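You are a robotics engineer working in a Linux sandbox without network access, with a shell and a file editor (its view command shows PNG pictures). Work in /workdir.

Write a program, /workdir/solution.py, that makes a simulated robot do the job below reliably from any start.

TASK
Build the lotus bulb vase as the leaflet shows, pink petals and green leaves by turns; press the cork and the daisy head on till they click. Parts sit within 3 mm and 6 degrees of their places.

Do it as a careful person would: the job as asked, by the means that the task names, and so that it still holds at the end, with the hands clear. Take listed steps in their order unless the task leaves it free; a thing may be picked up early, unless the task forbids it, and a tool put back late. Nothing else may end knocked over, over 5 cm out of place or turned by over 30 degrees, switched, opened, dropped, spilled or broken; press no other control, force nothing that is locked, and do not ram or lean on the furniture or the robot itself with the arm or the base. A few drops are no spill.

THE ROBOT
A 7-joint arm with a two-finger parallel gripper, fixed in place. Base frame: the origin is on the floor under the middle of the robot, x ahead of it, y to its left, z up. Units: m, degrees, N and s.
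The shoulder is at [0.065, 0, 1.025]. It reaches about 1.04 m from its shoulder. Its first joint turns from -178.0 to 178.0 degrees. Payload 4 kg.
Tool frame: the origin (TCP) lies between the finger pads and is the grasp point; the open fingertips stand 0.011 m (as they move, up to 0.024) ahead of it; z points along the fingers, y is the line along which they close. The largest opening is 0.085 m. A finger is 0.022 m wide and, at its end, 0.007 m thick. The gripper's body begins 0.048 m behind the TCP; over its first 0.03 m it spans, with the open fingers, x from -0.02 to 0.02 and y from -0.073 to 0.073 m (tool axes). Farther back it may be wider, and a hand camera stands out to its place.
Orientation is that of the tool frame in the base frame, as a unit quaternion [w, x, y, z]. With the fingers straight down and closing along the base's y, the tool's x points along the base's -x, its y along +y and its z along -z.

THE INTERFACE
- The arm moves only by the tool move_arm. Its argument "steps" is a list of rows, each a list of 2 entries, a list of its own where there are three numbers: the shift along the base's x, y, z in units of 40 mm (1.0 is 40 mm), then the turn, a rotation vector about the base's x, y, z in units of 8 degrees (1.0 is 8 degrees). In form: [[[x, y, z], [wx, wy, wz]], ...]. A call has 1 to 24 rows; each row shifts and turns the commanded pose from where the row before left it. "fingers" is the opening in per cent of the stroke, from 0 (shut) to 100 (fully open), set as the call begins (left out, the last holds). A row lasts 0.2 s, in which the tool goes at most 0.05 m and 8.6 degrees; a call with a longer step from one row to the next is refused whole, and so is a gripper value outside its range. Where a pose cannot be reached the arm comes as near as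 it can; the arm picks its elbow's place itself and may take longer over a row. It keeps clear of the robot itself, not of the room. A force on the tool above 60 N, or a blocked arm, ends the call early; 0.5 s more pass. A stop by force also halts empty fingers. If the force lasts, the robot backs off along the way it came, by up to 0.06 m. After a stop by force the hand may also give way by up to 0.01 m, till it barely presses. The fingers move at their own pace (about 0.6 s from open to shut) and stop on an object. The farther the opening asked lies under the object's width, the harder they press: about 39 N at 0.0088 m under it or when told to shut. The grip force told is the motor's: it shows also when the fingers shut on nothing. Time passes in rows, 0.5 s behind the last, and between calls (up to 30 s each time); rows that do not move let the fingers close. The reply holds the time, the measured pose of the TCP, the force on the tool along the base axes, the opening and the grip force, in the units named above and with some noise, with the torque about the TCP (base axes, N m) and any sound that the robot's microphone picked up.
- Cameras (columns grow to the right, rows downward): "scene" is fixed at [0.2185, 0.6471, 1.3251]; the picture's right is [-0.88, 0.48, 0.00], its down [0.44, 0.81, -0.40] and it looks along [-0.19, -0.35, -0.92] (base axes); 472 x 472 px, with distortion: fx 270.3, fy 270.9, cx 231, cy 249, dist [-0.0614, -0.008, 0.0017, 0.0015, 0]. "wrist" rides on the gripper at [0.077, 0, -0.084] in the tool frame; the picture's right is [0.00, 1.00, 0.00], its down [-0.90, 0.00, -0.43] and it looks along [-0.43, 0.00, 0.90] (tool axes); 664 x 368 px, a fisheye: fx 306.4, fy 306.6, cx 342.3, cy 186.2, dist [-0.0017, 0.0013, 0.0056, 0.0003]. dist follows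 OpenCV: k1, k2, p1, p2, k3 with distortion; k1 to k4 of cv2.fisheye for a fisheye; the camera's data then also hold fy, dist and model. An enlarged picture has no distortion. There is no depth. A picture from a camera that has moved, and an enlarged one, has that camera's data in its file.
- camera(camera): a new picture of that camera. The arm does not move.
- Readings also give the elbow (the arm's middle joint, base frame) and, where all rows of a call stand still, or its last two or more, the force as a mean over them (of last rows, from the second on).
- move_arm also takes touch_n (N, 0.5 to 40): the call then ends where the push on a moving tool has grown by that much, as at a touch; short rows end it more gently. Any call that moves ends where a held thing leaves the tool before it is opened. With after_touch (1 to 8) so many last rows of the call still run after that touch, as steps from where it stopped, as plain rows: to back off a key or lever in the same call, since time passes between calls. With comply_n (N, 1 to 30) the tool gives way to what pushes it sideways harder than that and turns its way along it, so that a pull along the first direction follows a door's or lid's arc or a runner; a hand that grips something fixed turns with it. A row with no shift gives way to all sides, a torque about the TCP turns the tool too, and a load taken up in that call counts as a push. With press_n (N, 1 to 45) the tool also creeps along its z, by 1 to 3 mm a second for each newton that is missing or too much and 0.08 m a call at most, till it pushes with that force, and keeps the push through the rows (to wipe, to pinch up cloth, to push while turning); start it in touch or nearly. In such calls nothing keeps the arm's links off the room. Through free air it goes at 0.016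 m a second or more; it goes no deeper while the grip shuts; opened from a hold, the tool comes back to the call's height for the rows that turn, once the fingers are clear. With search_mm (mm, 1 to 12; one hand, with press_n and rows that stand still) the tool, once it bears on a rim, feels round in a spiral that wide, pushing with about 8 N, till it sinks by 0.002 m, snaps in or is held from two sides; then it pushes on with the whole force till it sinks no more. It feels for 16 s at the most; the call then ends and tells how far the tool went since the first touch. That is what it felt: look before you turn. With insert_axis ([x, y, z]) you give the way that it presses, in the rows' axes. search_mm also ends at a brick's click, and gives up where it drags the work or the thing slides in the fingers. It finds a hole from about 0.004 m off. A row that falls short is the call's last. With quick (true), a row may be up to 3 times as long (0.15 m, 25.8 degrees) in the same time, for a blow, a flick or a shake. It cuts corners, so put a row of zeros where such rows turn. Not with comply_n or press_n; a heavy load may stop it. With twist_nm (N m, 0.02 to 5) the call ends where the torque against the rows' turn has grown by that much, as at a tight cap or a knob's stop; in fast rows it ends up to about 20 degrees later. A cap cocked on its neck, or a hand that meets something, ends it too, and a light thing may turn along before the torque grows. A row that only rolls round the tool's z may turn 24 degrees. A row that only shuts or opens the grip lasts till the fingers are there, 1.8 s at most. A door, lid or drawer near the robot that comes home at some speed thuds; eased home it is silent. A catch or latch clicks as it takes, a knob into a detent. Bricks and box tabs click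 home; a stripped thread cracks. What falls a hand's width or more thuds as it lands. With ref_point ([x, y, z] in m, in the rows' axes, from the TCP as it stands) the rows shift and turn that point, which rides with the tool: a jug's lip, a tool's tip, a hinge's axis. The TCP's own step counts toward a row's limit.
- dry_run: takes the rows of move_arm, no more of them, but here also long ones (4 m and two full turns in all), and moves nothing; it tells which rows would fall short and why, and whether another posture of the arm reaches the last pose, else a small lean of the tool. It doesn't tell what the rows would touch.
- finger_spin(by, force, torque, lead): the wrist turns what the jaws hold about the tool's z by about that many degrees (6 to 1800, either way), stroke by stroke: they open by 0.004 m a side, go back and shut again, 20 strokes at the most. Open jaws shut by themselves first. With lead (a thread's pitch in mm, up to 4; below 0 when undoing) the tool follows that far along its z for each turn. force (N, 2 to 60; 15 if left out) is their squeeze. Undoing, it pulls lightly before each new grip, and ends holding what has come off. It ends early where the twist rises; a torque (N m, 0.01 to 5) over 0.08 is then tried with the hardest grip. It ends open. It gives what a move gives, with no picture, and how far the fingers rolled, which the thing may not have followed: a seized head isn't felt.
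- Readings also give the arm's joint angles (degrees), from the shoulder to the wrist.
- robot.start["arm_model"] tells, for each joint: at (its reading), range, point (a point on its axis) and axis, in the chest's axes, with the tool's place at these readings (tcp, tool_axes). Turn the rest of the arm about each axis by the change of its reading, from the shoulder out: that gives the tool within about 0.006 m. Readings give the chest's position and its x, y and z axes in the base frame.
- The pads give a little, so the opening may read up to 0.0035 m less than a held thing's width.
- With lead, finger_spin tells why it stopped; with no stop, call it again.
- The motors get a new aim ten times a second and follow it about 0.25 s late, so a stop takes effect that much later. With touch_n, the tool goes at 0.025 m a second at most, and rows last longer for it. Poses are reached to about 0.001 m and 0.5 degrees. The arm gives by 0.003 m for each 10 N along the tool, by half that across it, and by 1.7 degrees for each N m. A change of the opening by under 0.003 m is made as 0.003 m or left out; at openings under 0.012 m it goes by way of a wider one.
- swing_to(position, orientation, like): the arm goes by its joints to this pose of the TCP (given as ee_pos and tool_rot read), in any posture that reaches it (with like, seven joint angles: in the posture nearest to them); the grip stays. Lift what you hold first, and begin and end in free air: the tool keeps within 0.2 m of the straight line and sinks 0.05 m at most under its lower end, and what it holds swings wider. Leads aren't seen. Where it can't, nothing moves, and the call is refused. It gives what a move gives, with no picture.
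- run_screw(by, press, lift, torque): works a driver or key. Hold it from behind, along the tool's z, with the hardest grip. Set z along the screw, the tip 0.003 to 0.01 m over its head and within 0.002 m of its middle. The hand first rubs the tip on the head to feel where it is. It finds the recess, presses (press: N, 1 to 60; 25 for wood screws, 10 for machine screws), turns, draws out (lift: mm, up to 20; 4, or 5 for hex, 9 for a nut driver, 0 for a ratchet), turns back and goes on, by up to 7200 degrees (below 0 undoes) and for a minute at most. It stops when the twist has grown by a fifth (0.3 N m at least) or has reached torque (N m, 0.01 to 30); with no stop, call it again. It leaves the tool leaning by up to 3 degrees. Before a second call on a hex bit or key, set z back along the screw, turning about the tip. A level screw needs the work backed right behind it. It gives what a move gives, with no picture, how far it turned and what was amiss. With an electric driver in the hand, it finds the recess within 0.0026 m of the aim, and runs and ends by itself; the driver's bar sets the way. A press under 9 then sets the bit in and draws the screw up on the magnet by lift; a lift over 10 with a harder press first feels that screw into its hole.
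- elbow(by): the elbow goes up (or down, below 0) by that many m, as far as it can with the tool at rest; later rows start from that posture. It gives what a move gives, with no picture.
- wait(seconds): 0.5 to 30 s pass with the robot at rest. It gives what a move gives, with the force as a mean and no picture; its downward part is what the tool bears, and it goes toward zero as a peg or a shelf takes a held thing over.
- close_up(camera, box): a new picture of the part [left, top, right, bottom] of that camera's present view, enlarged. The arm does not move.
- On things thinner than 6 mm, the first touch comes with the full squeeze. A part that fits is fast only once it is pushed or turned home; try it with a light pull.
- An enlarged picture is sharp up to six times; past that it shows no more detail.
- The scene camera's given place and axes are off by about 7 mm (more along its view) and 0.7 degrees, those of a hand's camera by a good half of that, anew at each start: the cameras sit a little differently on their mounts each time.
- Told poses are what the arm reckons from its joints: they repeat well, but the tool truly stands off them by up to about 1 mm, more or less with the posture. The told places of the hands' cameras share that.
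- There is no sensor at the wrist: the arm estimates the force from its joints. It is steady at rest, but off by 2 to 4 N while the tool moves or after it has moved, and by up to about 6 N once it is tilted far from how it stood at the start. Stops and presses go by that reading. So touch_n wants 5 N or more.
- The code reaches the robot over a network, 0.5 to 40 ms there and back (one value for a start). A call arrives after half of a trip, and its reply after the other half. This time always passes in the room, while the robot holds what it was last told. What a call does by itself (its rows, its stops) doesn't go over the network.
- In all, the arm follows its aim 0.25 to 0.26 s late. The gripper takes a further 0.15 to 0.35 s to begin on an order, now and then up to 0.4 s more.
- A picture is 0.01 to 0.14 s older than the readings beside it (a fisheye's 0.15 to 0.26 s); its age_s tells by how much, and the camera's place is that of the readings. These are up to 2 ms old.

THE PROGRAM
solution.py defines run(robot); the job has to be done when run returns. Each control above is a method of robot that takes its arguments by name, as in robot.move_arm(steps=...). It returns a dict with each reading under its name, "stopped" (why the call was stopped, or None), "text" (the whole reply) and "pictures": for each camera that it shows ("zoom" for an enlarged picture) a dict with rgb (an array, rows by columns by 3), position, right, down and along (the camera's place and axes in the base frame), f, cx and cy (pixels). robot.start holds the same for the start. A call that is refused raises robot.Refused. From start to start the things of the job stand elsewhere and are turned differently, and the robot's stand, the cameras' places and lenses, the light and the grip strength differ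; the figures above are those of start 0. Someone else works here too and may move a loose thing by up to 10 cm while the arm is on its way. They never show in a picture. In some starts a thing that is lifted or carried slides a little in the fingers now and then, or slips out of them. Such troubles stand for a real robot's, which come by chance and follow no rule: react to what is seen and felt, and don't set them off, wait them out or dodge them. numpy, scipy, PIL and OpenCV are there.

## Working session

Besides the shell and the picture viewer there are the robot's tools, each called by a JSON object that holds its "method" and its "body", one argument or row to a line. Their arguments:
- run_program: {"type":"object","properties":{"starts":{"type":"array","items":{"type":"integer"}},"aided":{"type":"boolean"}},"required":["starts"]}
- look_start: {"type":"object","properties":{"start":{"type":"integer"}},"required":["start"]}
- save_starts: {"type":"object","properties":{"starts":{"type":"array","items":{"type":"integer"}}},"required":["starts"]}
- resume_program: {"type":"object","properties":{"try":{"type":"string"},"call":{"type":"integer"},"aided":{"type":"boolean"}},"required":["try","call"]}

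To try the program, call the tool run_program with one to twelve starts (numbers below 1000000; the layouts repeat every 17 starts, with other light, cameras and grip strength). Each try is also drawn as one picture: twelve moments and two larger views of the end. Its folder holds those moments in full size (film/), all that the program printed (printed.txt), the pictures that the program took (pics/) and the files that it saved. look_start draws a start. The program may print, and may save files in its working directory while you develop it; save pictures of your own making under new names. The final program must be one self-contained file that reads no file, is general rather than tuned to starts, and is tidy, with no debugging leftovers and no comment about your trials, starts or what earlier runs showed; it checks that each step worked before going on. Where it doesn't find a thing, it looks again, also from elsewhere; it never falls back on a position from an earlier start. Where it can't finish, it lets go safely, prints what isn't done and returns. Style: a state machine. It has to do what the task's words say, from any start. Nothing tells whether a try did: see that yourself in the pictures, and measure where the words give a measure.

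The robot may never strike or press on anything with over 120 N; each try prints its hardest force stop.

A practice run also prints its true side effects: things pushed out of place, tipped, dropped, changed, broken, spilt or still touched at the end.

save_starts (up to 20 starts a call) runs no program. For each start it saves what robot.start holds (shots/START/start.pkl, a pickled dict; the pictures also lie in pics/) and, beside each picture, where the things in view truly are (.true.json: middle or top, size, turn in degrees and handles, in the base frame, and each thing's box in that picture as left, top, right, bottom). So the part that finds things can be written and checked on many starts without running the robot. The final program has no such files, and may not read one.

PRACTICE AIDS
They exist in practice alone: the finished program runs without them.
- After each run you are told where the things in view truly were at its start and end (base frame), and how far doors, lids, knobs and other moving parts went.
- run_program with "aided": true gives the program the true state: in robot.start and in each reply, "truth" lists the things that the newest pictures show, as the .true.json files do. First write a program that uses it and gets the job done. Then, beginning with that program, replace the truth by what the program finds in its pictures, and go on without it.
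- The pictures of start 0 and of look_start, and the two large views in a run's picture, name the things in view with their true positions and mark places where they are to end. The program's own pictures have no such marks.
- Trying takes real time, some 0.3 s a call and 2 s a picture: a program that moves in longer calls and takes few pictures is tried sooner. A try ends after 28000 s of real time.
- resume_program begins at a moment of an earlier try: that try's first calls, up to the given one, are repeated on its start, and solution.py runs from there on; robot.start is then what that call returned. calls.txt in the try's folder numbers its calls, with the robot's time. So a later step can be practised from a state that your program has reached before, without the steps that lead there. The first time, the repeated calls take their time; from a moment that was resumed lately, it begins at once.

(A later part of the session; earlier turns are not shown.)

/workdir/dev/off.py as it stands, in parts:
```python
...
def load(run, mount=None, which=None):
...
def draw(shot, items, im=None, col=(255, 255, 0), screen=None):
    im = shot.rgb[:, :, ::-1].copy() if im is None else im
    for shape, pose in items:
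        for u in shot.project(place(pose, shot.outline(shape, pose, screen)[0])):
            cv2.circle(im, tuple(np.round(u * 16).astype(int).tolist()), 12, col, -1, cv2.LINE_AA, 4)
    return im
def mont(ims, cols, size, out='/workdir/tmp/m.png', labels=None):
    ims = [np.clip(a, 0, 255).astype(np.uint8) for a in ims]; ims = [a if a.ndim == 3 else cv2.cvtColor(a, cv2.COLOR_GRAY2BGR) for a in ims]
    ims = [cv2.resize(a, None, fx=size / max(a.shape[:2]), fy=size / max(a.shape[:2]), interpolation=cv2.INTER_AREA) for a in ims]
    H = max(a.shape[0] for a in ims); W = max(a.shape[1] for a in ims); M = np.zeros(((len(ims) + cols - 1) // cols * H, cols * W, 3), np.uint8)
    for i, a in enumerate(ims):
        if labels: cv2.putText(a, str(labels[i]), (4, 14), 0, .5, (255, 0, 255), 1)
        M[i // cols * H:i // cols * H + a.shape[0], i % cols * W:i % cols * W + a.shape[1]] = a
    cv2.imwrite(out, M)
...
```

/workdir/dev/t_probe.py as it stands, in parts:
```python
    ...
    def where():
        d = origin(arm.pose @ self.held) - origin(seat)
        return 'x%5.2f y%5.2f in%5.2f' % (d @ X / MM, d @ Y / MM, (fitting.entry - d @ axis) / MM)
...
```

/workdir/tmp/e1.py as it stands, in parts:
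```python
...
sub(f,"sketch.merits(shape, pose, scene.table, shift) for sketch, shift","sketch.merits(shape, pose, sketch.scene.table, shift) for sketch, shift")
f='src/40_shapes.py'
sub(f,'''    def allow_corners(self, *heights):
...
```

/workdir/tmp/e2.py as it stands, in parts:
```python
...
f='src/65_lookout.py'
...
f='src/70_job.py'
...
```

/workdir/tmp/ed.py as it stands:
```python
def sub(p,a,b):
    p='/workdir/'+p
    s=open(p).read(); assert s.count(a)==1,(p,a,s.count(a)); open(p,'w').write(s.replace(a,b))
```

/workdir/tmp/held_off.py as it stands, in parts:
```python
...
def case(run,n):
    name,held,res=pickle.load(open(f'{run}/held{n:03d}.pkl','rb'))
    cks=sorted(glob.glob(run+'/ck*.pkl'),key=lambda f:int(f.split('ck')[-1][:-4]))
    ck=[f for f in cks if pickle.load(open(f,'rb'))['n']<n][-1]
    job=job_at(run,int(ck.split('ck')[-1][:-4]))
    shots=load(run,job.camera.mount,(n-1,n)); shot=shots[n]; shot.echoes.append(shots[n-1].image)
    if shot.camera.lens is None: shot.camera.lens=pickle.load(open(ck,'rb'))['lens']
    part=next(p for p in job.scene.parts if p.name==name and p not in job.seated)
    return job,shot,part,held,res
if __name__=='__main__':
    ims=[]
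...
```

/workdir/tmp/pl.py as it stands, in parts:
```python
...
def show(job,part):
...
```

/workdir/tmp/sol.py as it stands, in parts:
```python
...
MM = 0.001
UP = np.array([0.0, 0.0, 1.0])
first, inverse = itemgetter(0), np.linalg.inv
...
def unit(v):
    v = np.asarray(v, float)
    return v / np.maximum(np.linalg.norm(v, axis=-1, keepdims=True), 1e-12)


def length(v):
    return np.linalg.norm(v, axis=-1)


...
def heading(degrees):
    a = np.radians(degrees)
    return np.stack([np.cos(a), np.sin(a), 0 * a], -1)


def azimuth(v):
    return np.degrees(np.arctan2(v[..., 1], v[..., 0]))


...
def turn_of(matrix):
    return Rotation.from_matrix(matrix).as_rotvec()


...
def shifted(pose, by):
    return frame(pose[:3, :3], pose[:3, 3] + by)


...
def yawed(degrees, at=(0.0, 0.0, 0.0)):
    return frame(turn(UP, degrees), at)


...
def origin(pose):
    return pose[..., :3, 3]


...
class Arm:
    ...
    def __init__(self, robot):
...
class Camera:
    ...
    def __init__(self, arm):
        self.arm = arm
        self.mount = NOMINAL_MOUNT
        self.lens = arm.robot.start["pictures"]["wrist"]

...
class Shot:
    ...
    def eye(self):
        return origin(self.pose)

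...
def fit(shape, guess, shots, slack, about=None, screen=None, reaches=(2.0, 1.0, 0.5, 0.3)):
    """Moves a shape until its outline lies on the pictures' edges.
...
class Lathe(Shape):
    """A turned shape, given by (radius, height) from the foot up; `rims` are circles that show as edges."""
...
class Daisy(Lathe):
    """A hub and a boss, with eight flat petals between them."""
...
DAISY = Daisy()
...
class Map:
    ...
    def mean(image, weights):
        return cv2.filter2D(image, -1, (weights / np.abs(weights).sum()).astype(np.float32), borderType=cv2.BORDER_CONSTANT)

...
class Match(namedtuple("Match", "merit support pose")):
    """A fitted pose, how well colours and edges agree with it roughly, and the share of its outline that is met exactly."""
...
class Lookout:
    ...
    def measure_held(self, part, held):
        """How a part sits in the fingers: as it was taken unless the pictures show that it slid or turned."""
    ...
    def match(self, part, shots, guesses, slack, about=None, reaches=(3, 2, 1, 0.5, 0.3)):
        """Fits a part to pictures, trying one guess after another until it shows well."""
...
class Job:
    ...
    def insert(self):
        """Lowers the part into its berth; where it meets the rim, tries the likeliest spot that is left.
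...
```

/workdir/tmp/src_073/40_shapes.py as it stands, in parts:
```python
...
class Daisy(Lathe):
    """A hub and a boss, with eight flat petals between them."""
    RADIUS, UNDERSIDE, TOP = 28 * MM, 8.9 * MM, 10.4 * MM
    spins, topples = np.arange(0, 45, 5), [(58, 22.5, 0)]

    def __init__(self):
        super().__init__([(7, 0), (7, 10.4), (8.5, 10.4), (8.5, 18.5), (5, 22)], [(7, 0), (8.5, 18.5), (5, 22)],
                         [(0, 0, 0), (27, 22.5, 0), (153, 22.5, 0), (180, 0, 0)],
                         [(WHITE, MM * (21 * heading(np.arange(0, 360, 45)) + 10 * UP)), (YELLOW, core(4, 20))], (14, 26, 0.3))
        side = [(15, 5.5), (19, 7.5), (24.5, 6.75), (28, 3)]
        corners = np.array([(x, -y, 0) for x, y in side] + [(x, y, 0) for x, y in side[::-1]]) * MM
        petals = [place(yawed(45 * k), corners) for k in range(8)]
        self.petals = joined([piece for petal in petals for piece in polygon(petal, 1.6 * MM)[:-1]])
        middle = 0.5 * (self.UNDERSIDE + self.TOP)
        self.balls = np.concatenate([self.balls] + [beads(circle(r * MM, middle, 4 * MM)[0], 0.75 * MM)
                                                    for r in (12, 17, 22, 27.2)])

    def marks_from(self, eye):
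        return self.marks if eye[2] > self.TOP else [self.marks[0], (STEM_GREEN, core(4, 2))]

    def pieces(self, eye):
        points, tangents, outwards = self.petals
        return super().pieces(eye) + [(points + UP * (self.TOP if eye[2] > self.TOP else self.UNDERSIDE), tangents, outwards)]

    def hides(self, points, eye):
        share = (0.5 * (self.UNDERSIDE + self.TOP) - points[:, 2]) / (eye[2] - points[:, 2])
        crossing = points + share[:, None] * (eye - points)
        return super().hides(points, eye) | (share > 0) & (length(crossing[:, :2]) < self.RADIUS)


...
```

View /workdir/tmp/m.png

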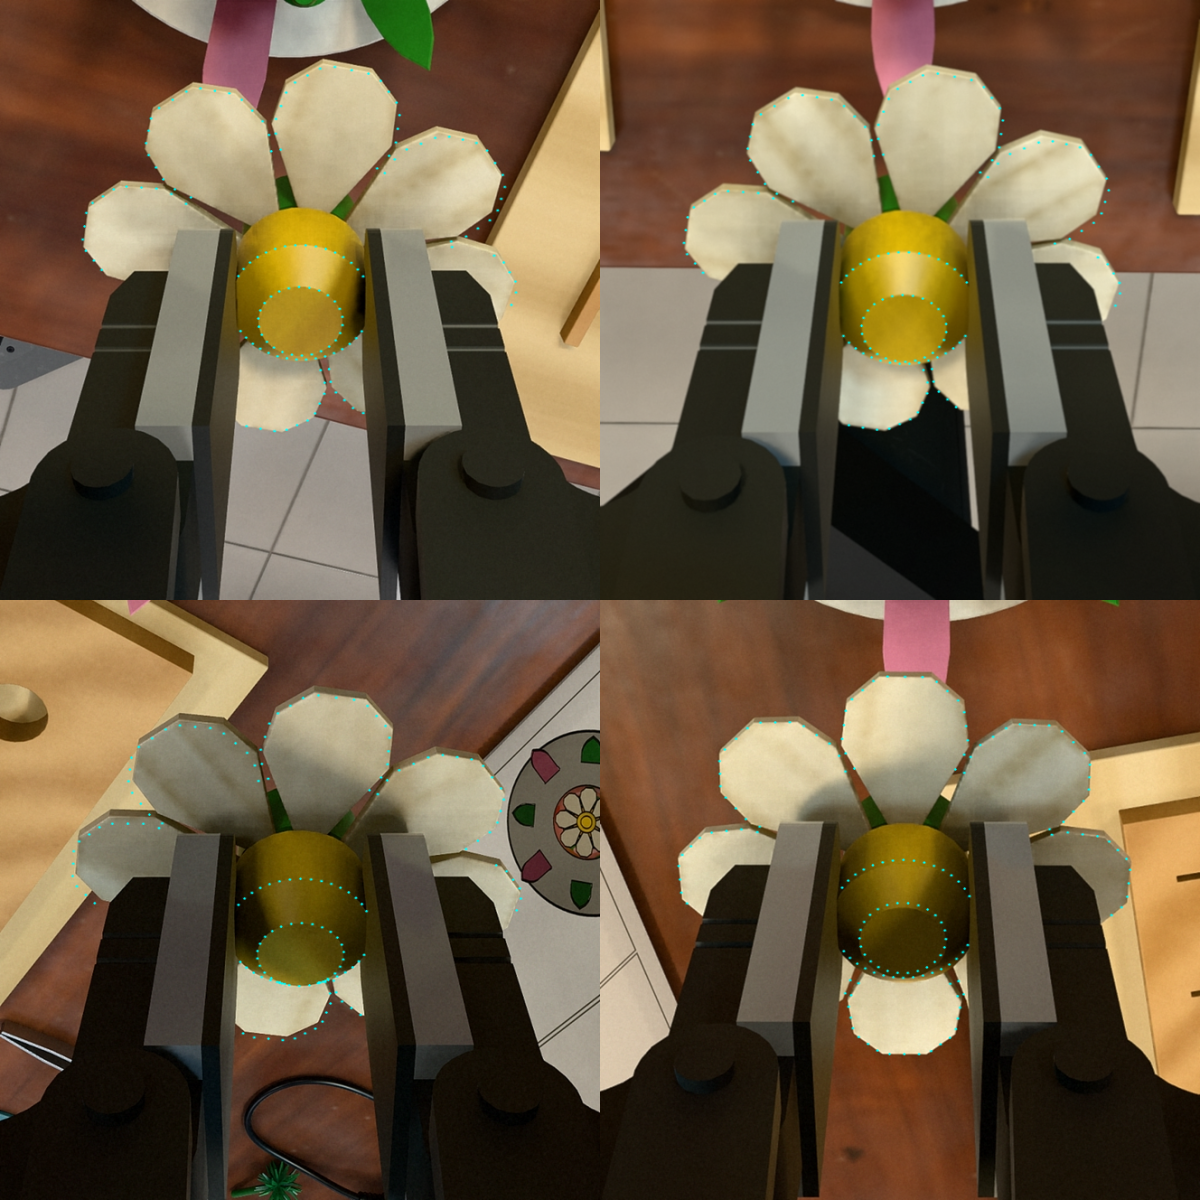

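```bash
cd /workdir && cat > tmp/h2.py <<'EOF'
import sys; sys.path.insert(0,'/workdir/tmp')
from held_off import *
ims=[]
for run,n in [('runs/075_start139',126),('runs/072_start161',None),('runs/070_start136',None),('runs/070_start142',None),('runs/062_start102',None)]:
    if n is None: n=[int(f[-7:-4]) for f in sorted(glob.glob(run+'/held*.pkl')) if pickle.load(open(f,'rb'))[0]=='daisy'][-1]
    job,shot,part,held,res=case(run,n); hand=shot.hand; R=[]
    print(run,'yaw in hand %.1f'%(azimuth(held[:3,0])%45))
    for sp in (-12,-9,-6,-3,0,3,6,9,12):
        m=job.lookout.match(part,[shot],[hand@held@yawed(sp)],(2,0.4,0.15,1,3,3),hand); p=inverse(hand)@m.pose; R.append((m.score,m))
        if m.support>0.55: print('  %3d %.2f/%.2f'%(sp,m[0],m[1]),'hub',np.round((origin(p)-origin(held))*1e3,1),'turn',np.round(np.degrees(turn_of((p@inverse(held))[:3,:3])),1),'yaw %.1f'%(azimuth(p[:3,0])%45))
    ims+=[draw(shot,[(DAISY,max(R,key=first)[1].pose)])]
mont(ims[:2],2,600)
EOF
python3 tmp/h2.py
```

```text
runs/075_start139 yaw in hand 15.1
    3 0.76/0.56 hub [ 3.4  0.1 -0. ] turn [-0.1  2.2 -2.9] yaw 12.1
    6 0.74/0.56 hub [ 3.4 -0.3 -0. ] turn [ 0.3  2.6 -3.9] yaw 11.2
runs/072_start161 yaw in hand 14.8
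    0 0.77/0.72 hub [ 2.1  0.3 -0. ] turn [-0.4  1.9 -2.8] yaw 12.0
    3 0.77/0.75 hub [2.1 0.3 0. ] turn [-0.5  1.9 -2.9] yaw 11.9
    6 0.77/0.59 hub [ 2.1  0.1 -0. ] turn [ 0.   1.9 -3.5] yaw 11.3
runs/070_start136 yaw in hand 1.1
   -9 0.53/0.60 hub [-1.4 -0.   0.1] turn [ 1.1 -2.9  7.7] yaw 8.8
   -6 0.53/0.61 hub [-1.4 -0.   0.1] turn [ 0.9 -2.9  7.6] yaw 8.7
runs/070_start142 yaw in hand 15.2
   -3 0.65/0.68 hub [ 0.8  0.  -0. ] turn [-0.1  1.1 -1.2] yaw 14.0
    0 0.67/0.68 hub [ 1. -0. -0.] turn [-0.   1.5 -2. ] yaw 13.2
    3 0.67/0.69 hub [ 1.  -0.1 -0. ] turn [ 0.2  1.5 -2.2] yaw 12.9
    6 0.67/0.72 hub [ 1.  -0.1 -0. ] turn [ 0.2  1.4 -2.4] yaw 12.8
runs/062_start102 yaw in hand 0.9
   -6 0.50/0.56 hub [-1.7 -0.4  0.1] turn [ 1.3 -3.   2.4] yaw 3.3
```

```bash
cd /workdir && cat > tmp/h3.py <<'EOF'
import sys; sys.path.insert(0,'/workdir/tmp')
from held_off import *
def variant(kind):
    def pieces(self,eye):
        p,t,o=self.petals; near,far=(self.TOP,self.UNDERSIDE)[::1 if eye[2]>self.TOP else -1]
        facing=((eye-p)*o).sum(1)>0.15*length(eye)
        if kind=='top': more=[(p+UP*near,t,o)]
        if kind=='sil': more=[(p+UP*np.where(facing,far,near)[:,None],t,o)]
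        if kind=='both': more=[(p+UP*near,t,o),(p[facing]+UP*far,t[facing],o[facing])]
        return Lathe.pieces(self,eye)+more
    def hides(self,points,eye):
        mid=0.5*(self.UNDERSIDE+self.TOP); share=(mid-points[:,2])/(eye[2]-points[:,2]); c=points+share[:,None]*(eye-points)
        return Lathe.hides(self,points,eye)|(share>0)&(length(c[:,:2])<self.RADIUS)&(np.abs(points[:,2]-mid)>0.8*MM)
    Daisy.pieces=pieces; Daisy.hides=hides
def remeasure(job,shot,part,held):
    job.arm.pose=job.arm.aim=shot.hand; job.arm.opening=shot.opening; job.arm.follow=lambda *a,**k:True
    echo=types.SimpleNamespace(image=shot.echoes[0]); shot.echoes=[]; it=iter([echo,shot])
    job.camera.box=lambda *a:None; job.camera.enlarge=lambda b:next(it)
    return job.lookout.measure_held(part,held)
def cases(name,pat='runs/0[67]*'):
    for run in sorted(glob.glob(pat)):
        if not glob.glob(run+'/ck*.pkl'): continue
        for f in sorted(glob.glob(run+'/held*.pkl')):
            if pickle.load(open(f,'rb'))[0]==name: yield run,int(f[-7:-4])
def line_(m,hand,held):
    p=inverse(hand)@m.pose
    return '%.2f/%.2f x%4.1f z%4.1f p%4.1f'%(m[0],m[1],*((origin(p)-origin(held))*1e3)[[0,2]],np.degrees(turn_of((p@inverse(held))[:3,:3]))[1])
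if __name__=='__main__':
    for i,(run,n) in enumerate(cases('daisy')):
        if i%2!=int(sys.argv[1]): continue
        out=[]
        for kind in ('top','sil','both'):
            variant(kind)
            try: job,shot,part,held,res=case(run,n)
            except Exception as e: out=[repr(e)[:40]]; break
            out.append(line_(remeasure(job,shot,part,held),shot.hand,held))
        print(run[5:8]+run[14:],n,' | '.join(out),flush=True)
EOF
(timeout 570 python3 tmp/h3.py 0 > tmp/so0.txt 2>&1 & timeout 570 python3 tmp/h3.py 1 > tmp/so1.txt 2>&1; wait); sort tmp/so0.txt tmp/so1.txt
```

```text
06091 134 0.67/0.70 x 0.2 z 0.0 p 0.2 | 0.70/0.73 x-0.4 z-0.0 p 0.3 | 0.72/0.76 x 0.1 z 0.0 p 0.1
06091 143 0.78/0.69 x 0.0 z 0.0 p-0.0 | 0.79/0.70 x-0.0 z 0.0 p 0.1 | 0.82/0.77 x-0.0 z 0.1 p-0.0
06091 149 0.67/0.73 x-0.0 z 0.1 p 0.1 | 0.67/0.77 x-0.8 z 0.0 p-0.4 | 0.70/0.67 x-0.2 z 0.0 p 1.1
062102 103 0.54/0.76 x-0.7 z-1.4 p-3.0 | 0.59/0.72 x-2.0 z 0.1 p-3.2 | 0.56/0.71 x-1.9 z 0.1 p-3.4
062108 118 0.74/0.69 x 0.3 z 0.0 p 0.2 | 0.77/0.79 x 0.1 z-0.0 p 1.2 | 0.79/0.75 x 0.3 z 0.0 p 0.2
065113 111 0.74/0.66 x-0.6 z 0.1 p 0.2 | 0.76/0.64 x-0.6 z 0.0 p 0.3 | 0.78/0.70 x-0.6 z 0.1 p 0.2
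065114 111 0.69/0.66 x 0.3 z 0.0 p 0.0 | 0.73/0.75 x-0.1 z 0.0 p 0.7 | 0.74/0.71 x 0.3 z 0.0 p 0.1
065115 113 0.74/0.68 x 0.1 z 0.1 p 0.3 | 0.76/0.78 x-0.1 z-0.0 p 1.0 | 0.78/0.75 x 0.1 z 0.1 p 0.3
065116 114 0.66/0.66 x-0.1 z 0.0 p-0.0 | 0.68/0.69 x-0.7 z-0.0 p-0.0 | 0.69/0.59 x-0.2 z-0.0 p 0.9
065117 110 0.53/0.53 x 0.3 z-0.0 p 0.6 | 0.56/0.65 x 0.1 z-0.1 p 1.5 | 0.55/0.61 x 0.3 z-0.0 p 0.7
065118 114 0.71/0.68 x 0.1 z 0.0 p 0.0 | 0.72/0.66 x 0.1 z 0.0 p 0.1 | 0.75/0.72 x 0.1 z 0.0 p 0.1
065119 115 0.70/0.66 x-0.3 z-0.0 p-0.1 | 0.71/0.74 x-0.5 z 0.0 p 0.7 | 0.72/0.67 x-0.5 z 0.0 p 0.7
065120 114 0.78/0.78 x 0.7 z-0.0 p 1.0 | 0.83/0.72 x 0.6 z-0.0 p 1.0 | 0.84/0.69 x 0.7 z 0.1 p 0.1
065121 114 0.68/0.66 x-0.0 z 0.0 p-0.1 | 0.72/0.70 x-0.2 z-0.0 p 0.9 | 0.72/0.71 x-0.0 z 0.0 p-0.1
065126 120 0.53/0.67 x-0.0 z 0.0 p 0.2 | 0.55/0.66 x-0.2 z-0.0 p 1.1 | 0.56/0.72 x-0.0 z 0.0 p 0.2
065143 131 0.58/0.78 x 1.0 z-1.1 p 1.2 | 0.59/0.79 x-0.0 z-0.0 p 0.9 | 0.60/0.70 x 0.2 z 0.0 p 0.2
066200 160 0.65/0.73 x 0.2 z-0.0 p 1.2 | 0.68/0.71 x-0.4 z-0.0 p 0.0 | 0.71/0.72 x 0.3 z 0.0 p 0.3
066203 127 0.70/0.63 x 0.4 z 0.0 p 0.3 | 0.73/0.70 x 0.3 z-0.0 p 1.3 | 0.74/0.70 x 0.4 z 0.0 p 0.3
066204 131 0.67/0.83 x 2.7 z-1.1 p 6.2 | 0.71/0.80 x 1.9 z-0.2 p 5.9 | 0.70/0.75 x 2.1 z-0.7 p 5.7
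066206 147 0.71/0.78 x 2.5 z-1.3 p-9.0 | 0.73/0.78 x 2.6 z-1.6 p-8.9 | 0.73/0.81 x 2.8 z-1.9 p-8.7
066206 162 0.46/0.54 x-0.6 z 0.1 p-1.2 | 0.46/0.57 x-0.6 z 0.1 p-1.3 | 0.46/0.52 x-0.6 z 0.1 p-1.1
066206 167 0.75/0.77 x 0.3 z-0.0 p 1.0 | 0.78/0.75 x 0.2 z-0.0 p 1.1 | 0.80/0.67 x 0.3 z 0.0 p 0.5
066209 118 0.12/0.00 x 8.0 z 8.0 p-0.0 | 0.00/0.00 x 0.0 z-0.0 p-0.0 | 0.12/0.05 x 8.9 z 8.4 p 0.6
066211 138 0.79/0.71 x 0.0 z-0.0 p-0.1 | 0.78/0.63 x-0.8 z-0.0 p 1.0 | 0.80/0.79 x 0.0 z-0.0 p-0.1
066211 161 0.61/0.58 x 0.8 z-0.0 p 0.5 | 0.64/0.62 x 0.6 z 0.1 p-0.7 | 0.61/0.57 x 0.8 z-0.0 p 0.4
066211 165 0.63/0.67 x 0.4 z 0.0 p 0.1 | 0.64/0.75 x-0.2 z-0.0 p 0.2 | 0.65/0.70 x-0.1 z 0.0 p 0.4
070134 118 0.58/0.68 x 0.6 z 0.0 p 0.3 | 0.59/0.77 x 0.4 z-0.0 p 1.3 | 0.61/0.74 x 0.6 z 0.1 p 0.4
070135 114 0.66/0.72 x 0.3 z 0.0 p 0.3 | 0.65/0.75 x-0.0 z 0.0 p 1.6 | 0.69/0.76 x 0.3 z 0.1 p 0.3
070136 131 0.54/0.71 x-0.5 z-1.1 p-2.3 | 0.58/0.76 x-1.4 z-0.1 p-2.4 | 0.56/0.63 x-0.9 z-0.9 p-3.3
070137 118 0.79/0.56 x 0.3 z-0.0 p 0.8 | 0.83/0.61 x 0.3 z 0.0 p 0.6 | 0.84/0.71 x 0.3 z 0.0 p 0.4
070138 114 0.74/0.69 x 0.5 z 0.0 p 1.0 | 0.79/0.78 x 0.5 z-0.0 p 1.0 | 0.79/0.68 x 0.7 z 0.0 p 0.2
070139 126 0.80/0.75 x 1.9 z 1.8 p 1.6 | 0.82/0.81 x 0.8 z 3.1 p 1.1 | 0.82/0.68 x 1.6 z 2.2 p 1.5
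070140 111 0.80/0.77 x-0.1 z 0.1 p 1.1 | 0.83/0.82 x-0.1 z 0.0 p 1.1 | 0.83/0.75 x-0.1 z 0.1 p 1.1
070141 111 0.77/0.72 x 0.4 z-0.0 p 1.1 | 0.82/0.66 x 0.4 z-0.0 p 1.1 | 0.82/0.69 x 0.5 z 0.1 p 0.2
070142 114 0.67/0.68 x 1.0 z-0.0 p 1.5 | 0.66/0.68 x 0.8 z-0.0 p 1.2 | 0.70/0.67 x 1.0 z-0.0 p 1.4
070144 114 0.76/0.68 x 0.3 z 0.0 p 0.1 | 0.78/0.72 x 0.2 z 0.0 p 0.2 | 0.80/0.75 x 0.2 z 0.1 p 0.1
072156 188 0.60/0.72 x 0.1 z 0.0 p 0.1 | 0.60/0.74 x-0.2 z-0.0 p 1.3 | 0.62/0.77 x 0.1 z 0.0 p 0.2
072157 111 0.00/0.00 x 0.0 z 0.0 p 0.0 | 0.00/0.00 x 0.0 z 0.0 p 0.0 | 0.00/0.00 x 0.0 z 0.0 p 0.0
072158 177 0.61/0.64 x-0.2 z 0.0 p 0.0 | 0.63/0.82 x-0.4 z-0.0 p 0.8 | 0.65/0.69 x-0.2 z 0.0 p-0.0
072159 141 0.71/0.70 x 0.0 z 0.0 p 0.2 | 0.74/0.75 x-0.5 z-0.0 p 0.5 | 0.76/0.75 x-0.0 z 0.1 p 0.1
072160 142 0.57/0.68 x 0.5 z 0.0 p 0.4 | 0.59/0.71 x 0.3 z-0.0 p 1.3 | 0.60/0.76 x 0.4 z 0.1 p 0.4
072161 142 0.77/0.72 x 2.1 z-0.0 p 1.9 | 0.79/0.64 x 2.0 z 0.0 p 1.9 | 0.80/0.69 x 2.1 z 0.0 p 1.9
072162 150 0.62/0.64 x 0.2 z 0.0 p 0.1 | 0.65/0.83 x-0.0 z-0.0 p 1.1 | 0.66/0.69 x 0.2 z 0.0 p 0.1
072164 213 0.63/0.67 x-0.0 z 0.0 p 0.1 | 0.64/0.75 x-0.2 z-0.0 p 1.2 | 0.66/0.73 x-0.0 z 0.0 p 0.2
075139 126 0.80/0.74 x 1.9 z 1.9 p 1.6 | 0.82/0.75 x 1.0 z 2.9 p 1.3 | 0.83/0.70 x 1.6 z 2.3 p 1.6
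```

```bash
cd /workdir && cat > tmp/h4.py <<'EOF'
import sys; sys.path.insert(0,'/workdir/tmp')
from h3 import *
variant('both'); ims=[]
for run,n in [('runs/075_start139',126),('runs/072_start161',142),('runs/070_start136',131)]:
    job,shot,part,held,res=case(run,n); hand=shot.hand; R=[]; print(run)
    for z in (-2,0,2,3,4,5,6):
        ms=[job.lookout.match(part,[shot],[hand@shifted(held,[x*MM,0,z*MM])@yawed(sp)],(1,0.4,0.02,0.5,1,6),hand) for x in (-2,0,2) for sp in (-8,-4,0,4,8)]
        m=max(ms,key=lambda m:m.score); R.append((m.score,m)); p=inverse(hand)@m.pose
        print('  ',line_(m,hand,held),'yaw %.1f y %.1f'%(azimuth(p[:3,0])%45,p[1,3]*1e3))
    ims.append(draw(shot,[(DAISY,max(R,key=first)[1].pose)]))
mont(ims[:2],2,664)
EOF
python3 tmp/h4.py
```

```text
runs/075_start139
   0.69/0.31 x 3.2 z-2.0 p 0.2 yaw 12.4 y -0.0
   0.77/0.41 x 2.5 z-0.0 p 0.3 yaw 11.8 y 0.2
   0.82/0.67 x 1.5 z 2.0 p 0.8 yaw 12.2 y -0.0
   0.83/0.73 x 0.8 z 3.0 p 0.8 yaw 12.3 y 0.1
   0.84/0.72 x 0.4 z 4.0 p 0.2 yaw 11.7 y 0.1
   0.82/0.72 x-0.3 z 5.0 p-0.3 yaw 11.7 y 0.0
   0.79/0.62 x-1.0 z 6.0 p-1.1 yaw 11.6 y -0.0
runs/072_start161
   0.73/0.41 x 2.8 z-2.0 p 0.3 yaw 11.7 y 0.2
   0.80/0.54 x 1.6 z-0.0 p 0.7 yaw 12.2 y 0.1
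   0.80/0.72 x 0.1 z 2.0 p 0.8 yaw 12.5 y 0.2
   0.82/0.68 x-0.3 z 3.0 p 0.1 yaw 11.6 y 0.2
   0.80/0.67 x-1.0 z 4.0 p-0.6 yaw 11.6 y 0.2
   0.75/0.47 x-1.6 z 5.0 p-0.8 yaw 11.8 y -0.0
   0.73/0.39 x-2.2 z 6.0 p-0.2 yaw 11.9 y 0.2
runs/070_start136
   0.55/0.49 x 1.0 z-2.0 p-0.4 yaw 7.8 y -0.1
   0.52/0.54 x 0.0 z 0.1 p-0.9 yaw 9.4 y -0.3
   0.46/0.48 x-1.4 z 2.0 p 0.4 yaw 9.8 y -0.1
   0.44/0.37 x-1.9 z 3.0 p 0.1 yaw 9.0 y -0.1
   0.39/0.39 x-2.1 z 4.0 p-0.1 yaw 9.2 y 0.0
   0.35/0.30 x-2.6 z 5.0 p-0.1 yaw 9.5 y -0.0
   0.30/0.34 x-2.3 z 6.0 p 0.1 yaw 8.8 y -0.3
```

View /workdir/tmp/m.png

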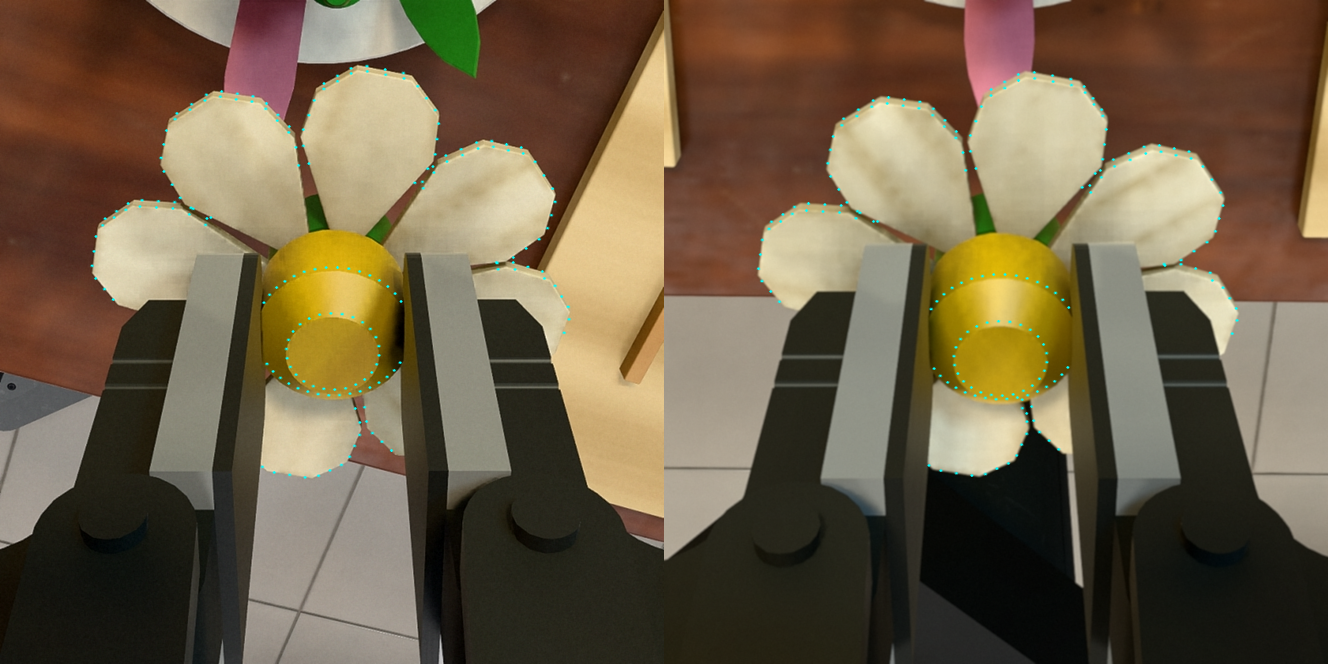

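```bash
cd /workdir && cat > tmp/h5.py <<'EOF'
import sys; sys.path.insert(0,'/workdir/tmp')
from h3 import *
variant('both')
C=[case('runs/'+r,n) for r,n in [('065_start114',111),('065_start115',113),('070_start135',114),('070_start137',118),('070_start140',111),('070_start144',114),('072_start159',141),('072_start162',150)]]
def make(top,thick,hs,ht,rt):
    Daisy.TOP,Daisy.UNDERSIDE=top*MM,(top-thick)*MM
    D=Daisy(); Lathe.__init__(D,[(7,0),(7,top),(8.5,top),(8.5,hs),(rt,ht)],[(7,0),(8.5,hs),(rt,ht)],D.rests,D.marks,D.patch); return D
def ev(*a):
    D=make(*a); R=[]
    for job,shot,part,held,res in C:
        pose,s=fit(D,shot.hand@held,[shot],(2,.4,1,1,3,3),shot.hand,None,(1,.5,.3)); p=inverse(shot.hand)@pose
        R.append([s,*((origin(p)-origin(held))*1e3)[[0,2]],np.degrees(turn_of((p@inverse(held))[:3,:3]))[1]])
    print(a,np.mean(R,0),np.std(R,0),flush=True)
for a in [(10.4,1.5,18.5,22,5),(10.4,1.5,18,21.5,5),(10.4,1.5,18,22,5),(10.4,1.5,17.5,21.5,5),(11,1.5,18.5,22,5),(11,2,18.5,22,5),(11,1.5,18,22,5),(10.4,2,18,21.5,5),(10.7,1.6,18,22,5),(10.4,1.2,18,21.5,5),(11.5,1.5,18.5,22,5),(11,1.5,18.5,22,5.2),(11,1.5,18.5,22,4.8)]: ev(*a)
EOF
python3 tmp/h5.py; python3 -c "
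import json,glob
print([ (t['size'],t.get('foot_top_z')) for f in glob.glob('/workdir/shots/*/pics/*scene.true.json')[:4] for t in (lambda d: d if isinstance(d,list) else d.get('things',[]))(json.load(open(f))) if 'daisy' in t['name']])"
```

```text
(10.4, 1.5, 18.5, 22, 5) [0.74 0.   0.26 0.19] [0.02 0.17 0.3  0.41]
(10.4, 1.5, 18, 21.5, 5) [ 0.72 -0.07  0.36  0.03] [0.05 0.17 0.18 0.11]
(10.4, 1.5, 18, 22, 5) [ 0.72 -0.06  0.35  0.05] [0.05 0.16 0.17 0.11]
(10.4, 1.5, 17.5, 21.5, 5) [ 0.71 -0.07  0.36  0.03] [0.04 0.18 0.18 0.11]
(11, 1.5, 18.5, 22, 5) [0.67 0.26 0.34 1.05] [0.07 0.3  0.57 0.95]
(11, 2, 18.5, 22, 5) [0.63 0.29 0.35 0.92] [0.07 0.35 0.48 0.81]
(11, 1.5, 18, 22, 5) [0.65 0.02 0.66 0.37] [0.1  0.27 0.5  0.5 ]
(10.4, 2, 18, 21.5, 5) [ 0.65 -0.07  0.37  0.01] [0.05 0.17 0.18 0.11]
(10.7, 1.6, 18, 22, 5) [ 0.71 -0.07  0.63  0.06] [0.04 0.19 0.19 0.11]
(10.4, 1.2, 18, 21.5, 5) [ 0.71  0.01  0.31 -0.01] [0.04 0.2  0.19 0.11]
(11.5, 1.5, 18.5, 22, 5) [ 0.54  0.61 -0.22  1.27] [0.06 0.52 0.39 1.46]
(11, 1.5, 18.5, 22, 5.2) [0.65 0.18 0.5  0.75] [0.09 0.31 0.51 0.76]
(11, 1.5, 18.5, 22, 4.8) [0.65 0.16 0.57 0.6 ] [0.1  0.26 0.44 0.64]
[([0.056, 0.056, 0.022], [0.768, 0.79]), ([0.056, 0.056, 0.022], [0.768, 0.79]), ([0.056, 0.056, 0.022], [0.768, 0.79]), ([0.056, 0.056, 0.022], [0.768, 0.79])]
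```

```bash
cd /workdir && sed -i 's/^for a in \[.*/for a in [(10.2,1.5,18.5,22,5),(10,1.5,18.5,22,5),(9.8,1.5,18.5,22,5),(9.6,1.5,18.5,22,5),(9.4,1.5,18.5,22,5),(10,1.5,19,22,5),(9.8,1.5,18.2,22,5),(9.8,1.5,18.8,22,5),(9.8,1.3,18.5,22,5),(9.8,1.7,18.5,22,5),(9.8,1.5,18.5,22,5.2),(9.8,1.5,18.5,22,4.8),(9.5,1.5,18,22,5)]: ev(*a)/' tmp/h5.py; python3 tmp/h5.py
```

```text
(10.2, 1.5, 18.5, 22, 5) [ 0.75 -0.01  0.09  0.15] [0.03 0.15 0.25 0.32]
(10, 1.5, 18.5, 22, 5) [ 0.78 -0.01 -0.11  0.15] [0.03 0.16 0.22 0.23]
(9.8, 1.5, 18.5, 22, 5) [ 0.94  0.13 -0.51  0.32] [0.02 0.18 0.19 0.09]
(9.6, 1.5, 18.5, 22, 5) [ 0.95 -0.01 -0.5   0.12] [0.02 0.14 0.17 0.1 ]
(9.4, 1.5, 18.5, 22, 5) [ 0.95 -0.18 -0.44 -0.09] [0.02 0.12 0.14 0.09]
(10, 1.5, 19, 22, 5) [ 0.87 -0.1   0.02  0.01] [0.02 0.15 0.16 0.1 ]
(9.8, 1.5, 18.2, 22, 5) [ 0.81 -0.03 -0.27  0.11] [0.03 0.15 0.18 0.14]
(9.8, 1.5, 18.8, 22, 5) [ 0.9  -0.1  -0.18  0.01] [0.02 0.14 0.16 0.1 ]
(9.8, 1.3, 18.5, 22, 5) [ 0.9   0.07 -0.39  0.17] [0.04 0.19 0.24 0.15]
(9.8, 1.7, 18.5, 22, 5) [ 0.93  0.06 -0.45  0.41] [0.01 0.17 0.19 0.07]
(9.8, 1.5, 18.5, 22, 5.2) [ 0.88 -0.05 -0.25  0.07] [0.02 0.15 0.17 0.09]
(9.8, 1.5, 18.5, 22, 4.8) [ 0.87 -0.04 -0.26  0.08] [0.02 0.15 0.17 0.1 ]
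(9.5, 1.5, 18, 22, 5) [ 0.84 -0.07 -0.51  0.05] [0.02 0.14 0.16 0.09]
```

```bash
cd /workdir && cat > tmp/e3.py <<'EOF'
import sys; sys.path.insert(0,'tmp')
from ed import sub
f='src/40_shapes.py'
sub(f,"28 * MM, 8.9 * MM, 10.4 * MM","28 * MM, 8 * MM, 9.5 * MM")
sub(f,"[(7, 0), (7, 10.4), (8.5, 10.4), (8.5, 18.5)","[(7, 0), (7, 9.5), (8.5, 9.5), (8.5, 18.5)")
sub(f,"heading(np.arange(0, 360, 45)) + 10 * UP))","heading(np.arange(0, 360, 45)) + 9 * UP))")
sub(f,'''        points, tangents, outwards = self.petals
        return super().pieces(eye) + [(points + UP * (self.TOP if eye[2] > self.TOP else self.UNDERSIDE), tangents, outwards)]
''','''        """The edge of the petals' near face, and that of the far face where their sides show."""
        points, tangents, outwards = self.petals
        near, far = (self.TOP, self.UNDERSIDE) if eye[2] > self.TOP else (self.UNDERSIDE, self.TOP)
        facing = (unit(eye - points) * outwards).sum(1) > 0.15
        return super().pieces(eye) + [(points + near * UP, tangents, outwards),
                                      [column[facing] for column in (points + far * UP, tangents, outwards)]]
''')
sub(f,'''        share = (0.5 * (self.UNDERSIDE + self.TOP) - points[:, 2]) / (eye[2] - points[:, 2])
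        crossing = points + share[:, None] * (eye - points)
        return super().hides(points, eye) | (share > 0) & (length(crossing[:, :2]) < self.RADIUS)
''','''        rise = 0.5 * (self.UNDERSIDE + self.TOP) - points[:, 2]
        share = rise / (eye[2] - points[:, 2])
        crossing = points + share[:, None] * (eye - points)
        return super().hides(points, eye) | (share > 0) & (np.abs(rise) > MM) & (length(crossing[:, :2]) < self.RADIUS)
''')
EOF
python3 tmp/e3.py
cat > tmp/h6.py <<'EOF'
import sys; sys.path.insert(0,'/workdir/tmp')
from h3 import *
for i,(run,n) in enumerate(cases(sys.argv[2],*sys.argv[3:])):
    if i%2!=int(sys.argv[1]): continue
    job,shot,part,held,res=case(run,n); t=time.time()
    print(run[5:8]+run[14:],n,line_(remeasure(job,shot,part,held),shot.hand,held),'was',line_((0,0,0) and Match(0,0,shot.hand@res),shot.hand,held)[10:],'%.0fs'%(time.time()-t),flush=True)
EOF
(timeout 570 python3 tmp/h6.py 0 daisy > tmp/so0.txt 2>&1 & timeout 570 python3 tmp/h6.py 1 daisy > tmp/so1.txt 2>&1; wait); sort tmp/so0.txt tmp/so1.txt | paste - -
```

```text
06091 134 0.74/0.99 x-0.4 z-0.1 p-0.2 was x 0.1 z 0.0 p 0.1 0s	06091 143 0.84/0.98 x-0.6 z-0.1 p-0.3 was x-0.0 z 0.0 p-0.1 0s
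06091 149 0.71/0.97 x-0.6 z-0.1 p-0.2 was x-0.0 z 0.1 p 0.1 11s	062102 103 0.58/0.84 x-2.0 z 0.1 p-4.0 was x-0.7 z-1.4 p-3.1 11s
062108 118 0.81/0.85 x-0.3 z-0.0 p-0.2 was x 0.2 z 0.0 p 0.1 0s	065113 111 0.81/0.96 x-1.2 z-0.1 p-0.0 was x-0.5 z 0.1 p 0.3 0s
065114 111 0.77/0.94 x-0.3 z-0.1 p-0.3 was x 0.2 z 0.0 p 0.0 0s	065115 113 0.81/0.95 x-0.4 z-0.1 p 0.1 was x 0.1 z 0.1 p 0.3 0s
065116 114 0.72/0.96 x-0.6 z-0.1 p-0.3 was x-0.1 z 0.0 p-0.0 10s	065117 110 0.59/0.93 x-0.5 z 0.0 p 0.2 was x 0.3 z-0.0 p 0.7 10s
065118 114 0.77/0.96 x-0.5 z-0.1 p-0.2 was x 0.2 z 0.0 p 0.2 0s	065119 115 0.73/0.94 x-0.1 z-1.0 p-0.1 was x-0.3 z-0.0 p-0.0 0s
065120 114 0.86/0.95 x 0.2 z-0.1 p-0.3 was x 0.6 z-0.0 p 0.9 0s	065121 114 0.75/0.93 x-0.6 z-0.1 p-0.4 was x 0.1 z 0.0 p 0.1 0s
065126 120 0.57/0.93 x-0.6 z-0.1 p-0.2 was x-0.0 z 0.0 p 0.1 11s	065143 131 0.61/0.92 x-0.4 z-0.0 p-0.4 was x 0.3 z 0.0 p 0.2 9s
066200 160 0.74/0.98 x-0.3 z-0.1 p 0.0 was x 0.2 z-0.0 p 1.3 0s	066203 127 0.76/0.93 x-0.1 z-0.1 p 0.0 was x 0.4 z 0.0 p 0.3 0s
066204 131 0.72/0.93 x 1.6 z-0.4 p 4.7 was x 2.7 z-1.1 p 6.2 0s	066206 147 0.73/0.83 x 2.8 z-1.0 p-8.8 was x 2.5 z-1.4 p-9.0 2s
066206 162 0.50/0.86 x-0.8 z 0.6 p-0.7 was x-0.6 z 0.1 p-1.3 10s	066206 167 0.81/0.96 x-0.2 z-0.0 p-0.2 was x 0.3 z-0.0 p 1.0 0s
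066209 118 0.12/0.08 x 9.5 z 8.2 p 1.7 was x 8.0 z 8.0 p-0.0 7s	066211 138 0.78/0.82 x 0.7 z-0.0 p 0.3 was x 0.1 z-0.0 p-0.1 0s
066211 161 0.65/0.62 x 0.8 z 0.0 p-0.1 was x 0.8 z-0.0 p 0.3 5s	066211 165 0.68/0.96 x-0.2 z-0.1 p-0.2 was x 0.4 z 0.0 p 0.2 9s
070134 118 0.62/0.94 x 0.1 z-0.1 p-0.0 was x 0.6 z 0.0 p 0.3 8s	070135 114 0.70/0.94 x-0.3 z-0.1 p 0.0 was x 0.3 z 0.0 p 0.3 9s
070136 131 0.63/0.95 x-1.4 z-0.6 p-4.0 was x-0.5 z-1.1 p-2.3 8s	070137 118 0.86/0.96 x-0.3 z-0.1 p-0.1 was x 0.4 z 0.0 p 0.4 0s
070138 114 0.83/0.93 x 0.1 z-0.1 p-0.1 was x 0.5 z 0.0 p 1.1 0s	070139 126 0.85/0.95 x 0.2 z 3.4 p-0.1 was x 2.1 z 1.7 p 1.7 1s
070140 111 0.84/0.89 x-0.5 z-0.1 p-0.1 was x-0.1 z 0.1 p 1.1 0s	070141 111 0.85/0.96 x-0.0 z-0.1 p-0.1 was x 0.5 z-0.0 p 1.2 0s
070142 114 0.72/0.92 x 0.3 z 0.1 p 0.1 was x 1.0 z-0.0 p 1.5 0s	070144 114 0.82/0.95 x-0.3 z-0.1 p-0.2 was x 0.2 z 0.0 p 0.0 0s
072156 188 0.63/0.93 x-0.5 z-0.1 p-0.2 was x 0.2 z 0.0 p 0.2 3s	072157 111 0.00/0.00 x 0.0 z 0.0 p 0.0 was x 0.0 z 0.0 p 0.0 5s
072158 177 0.67/0.95 x-0.7 z-0.1 p-0.4 was x-0.1 z 0.0 p 0.2 4s	072159 141 0.78/0.93 x-0.6 z-0.1 p-0.1 was x-0.0 z 0.0 p 0.1 0s
072160 142 0.61/0.90 x-0.1 z-0.1 p 0.1 was x 0.5 z 0.0 p 0.5 4s	072161 142 0.85/0.95 x-0.4 z 2.3 p-0.1 was x 2.1 z 0.0 p 1.8 0s
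072162 150 0.68/0.95 x-0.3 z-0.1 p-0.1 was x 0.2 z 0.0 p 0.0 4s	072164 213 0.68/0.93 x-0.6 z-0.1 p-0.2 was x-0.0 z 0.0 p 0.2 9s
075139 126 0.85/0.95 x 0.1 z 3.6 p-0.1 was x 1.9 z 1.9 p 1.6 0s	
```

```bash
cd /workdir && python3 - <<'EOF'
import glob,re,numpy as np,collections
D=collections.defaultdict(list)
for f in sorted(glob.glob('runs/07[02]*/log.txt')):
    st=None;first=False
    for l in open(f):
        if re.match('[A-Z]',l): st=l.split()[0]; first=True; continue
        m=re.match(r'   (measure|confirm) (\w+(?: ring)?) (?:True |False )?([\d.]+)/([\d.]+)',l)
        if m:
            D[(m[2],'held' if st=='CARRY' and first else 'confirm' if m[1]=='confirm' else 'seated')].append((float(m[3]),float(m[4]))); first=False
for k in sorted(D): a=np.array(D[k]); print(k,len(a),'merit',np.percentile(a[:,0],[10,50,90]).round(2),'support',np.percentile(a[:,1],[10,50,90]).round(2))
EOF
cat > tmp/h7.py <<'EOF'
import sys; sys.path.insert(0,'/workdir/tmp')
from h3 import *
ims=[]
for name in ('cork','stem','bulb'):
    for run,n in list(cases(name,'runs/070*'))[1:8:4]:
        job,shot,part,held,res=case(run,n); ims.append(draw(shot,[(part.shape,shot.hand@res)]))
mont(ims,3,520)
EOF
python3 tmp/h7.py
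```

```text
('bulb', 'confirm') 30 merit [0.76 0.84 0.87] support [0.59 0.66 0.72]
('bulb', 'held') 26 merit [0.59 0.8  0.83] support [0.5  0.59 0.72]
('bulb', 'seated') 128 merit [0.62 0.7  0.82] support [0.48 0.61 0.8 ]
('cork', 'confirm') 31 merit [0.79 0.9  0.93] support [0.85 0.96 0.99]
('cork', 'held') 26 merit [0.63 0.8  0.96] support [0.76 0.94 0.97]
('cork', 'seated') 91 merit [0.68 0.83 0.92] support [0.8  0.88 0.94]
('daisy', 'confirm') 19 merit [0.83 0.92 0.95] support [0.69 0.79 0.89]
('daisy', 'held') 18 merit [0.56 0.66 0.8 ] support [0.64 0.7  0.72]
('daisy', 'seated') 26 merit [0.74 0.88 0.92] support [0.74 0.78 0.9 ]
('large ring', 'confirm') 20 merit [0.81 0.82 0.84] support [0.85 0.91 0.94]
('large ring', 'held') 20 merit [0.65 0.67 0.7 ] support [0.78 0.83 0.96]
('large ring', 'seated') 19 merit [0.82 0.85 0.86] support [0.88 0.9  0.92]
('leaf', 'confirm') 112 merit [0.97 1.03 1.09] support [0.79 0.91 0.96]
('leaf', 'held') 81 merit [0.78 0.9  1.06] support [0.77 0.86 0.92]
('leaf', 'seated') 72 merit [0.84 0.98 1.05] support [0.58 0.84 0.96]
('petal', 'confirm') 80 merit [0.76 0.92 0.97] support [0.76 0.88 0.95]
('petal', 'held') 76 merit [0.73 0.88 1.  ] support [0.74 0.82 0.89]
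('petal', 'seated') 74 merit [0.77 0.9  0.96] support [0.6  0.83 0.9 ]
('small ring', 'confirm') 23 merit [0.7  0.79 0.81] support [0.58 0.66 0.71]
('small ring', 'held') 19 merit [0.68 0.71 0.84] support [0.72 0.77 0.9 ]
('small ring', 'seated') 19 merit [0.45 0.57 0.63] support [0.52 0.76 1.  ]
('stem', 'confirm') 19 merit [0.74 0.78 0.82] support [0.74 0.78 0.81]
('stem', 'held') 18 merit [0.67 0.78 0.83] support [0.6  0.77 0.81]
('stem', 'seated') 35 merit [0.66 0.75 0.85] support [0.73 0.78 0.81]
```

View /workdir/tmp/m.png

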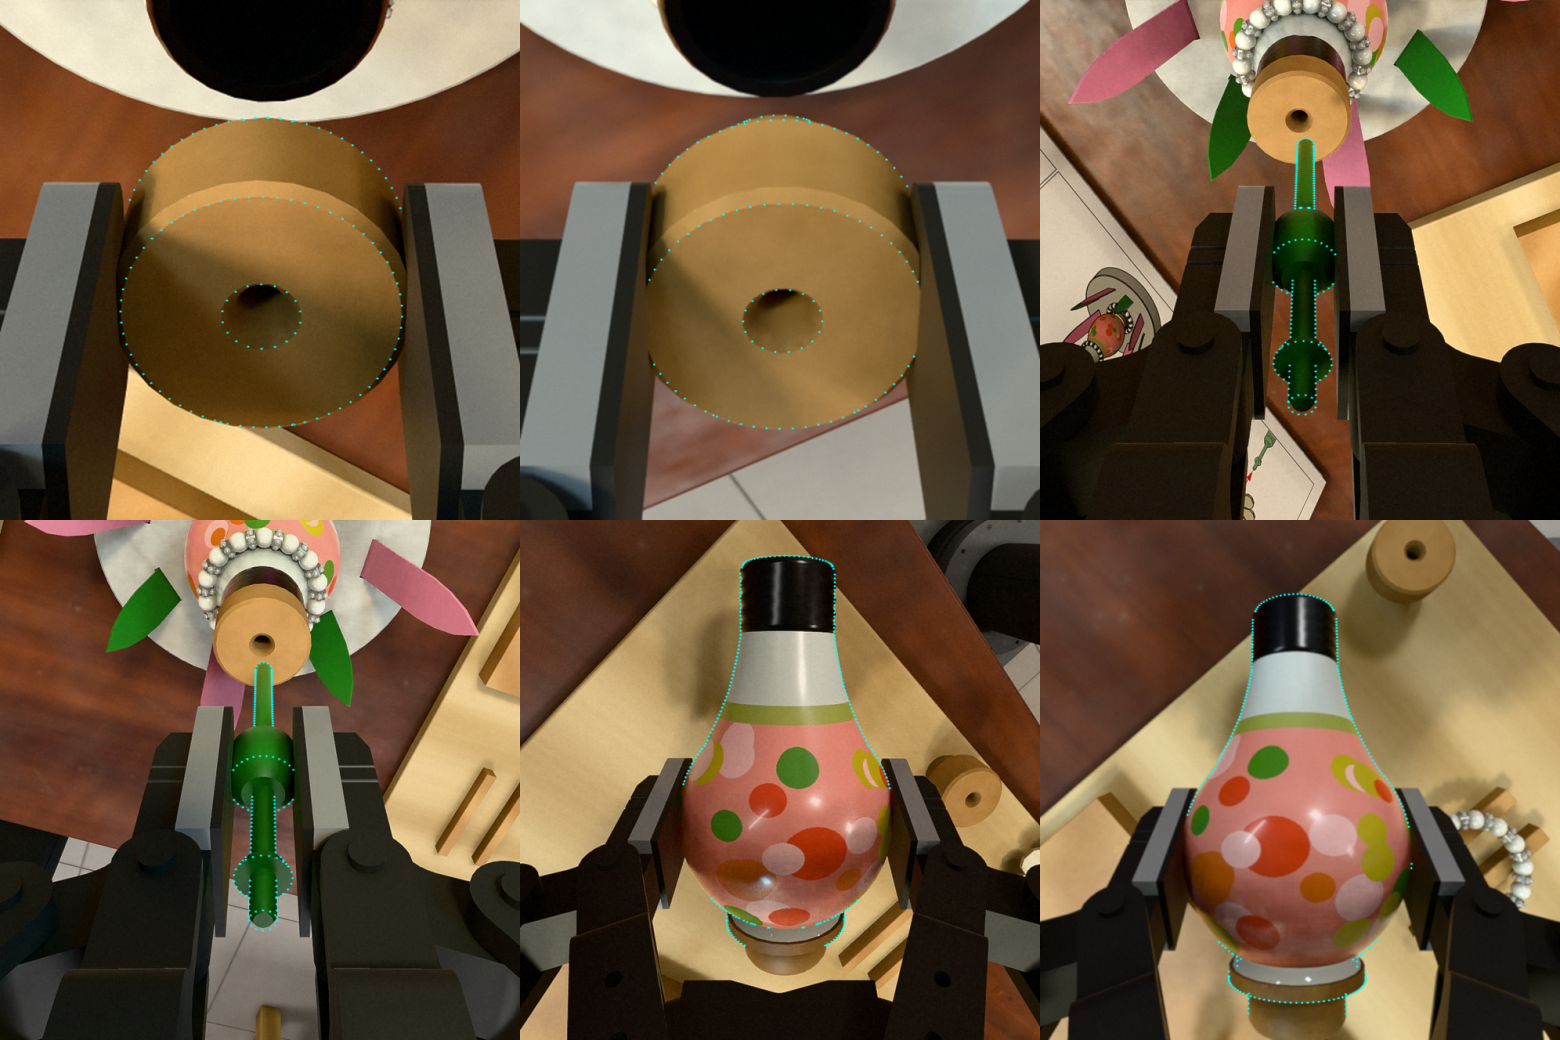

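```bash
cd /workdir && python3 - <<'EOF'
import cv2,glob,sys
sys.path.insert(0,'dev')
from off import *
fs=sorted(glob.glob('runs/073_start172/pics/*_zoom.png'),key=lambda f:int(f.split('/')[-1].split('_')[0]))
print(len(fs))
fs=fs[-66:-6:2]
mont([cv2.imread(f) for f in fs],6,250,labels=[f.split('/')[-1][:4] for f in fs])
EOF
```

```text
138
```

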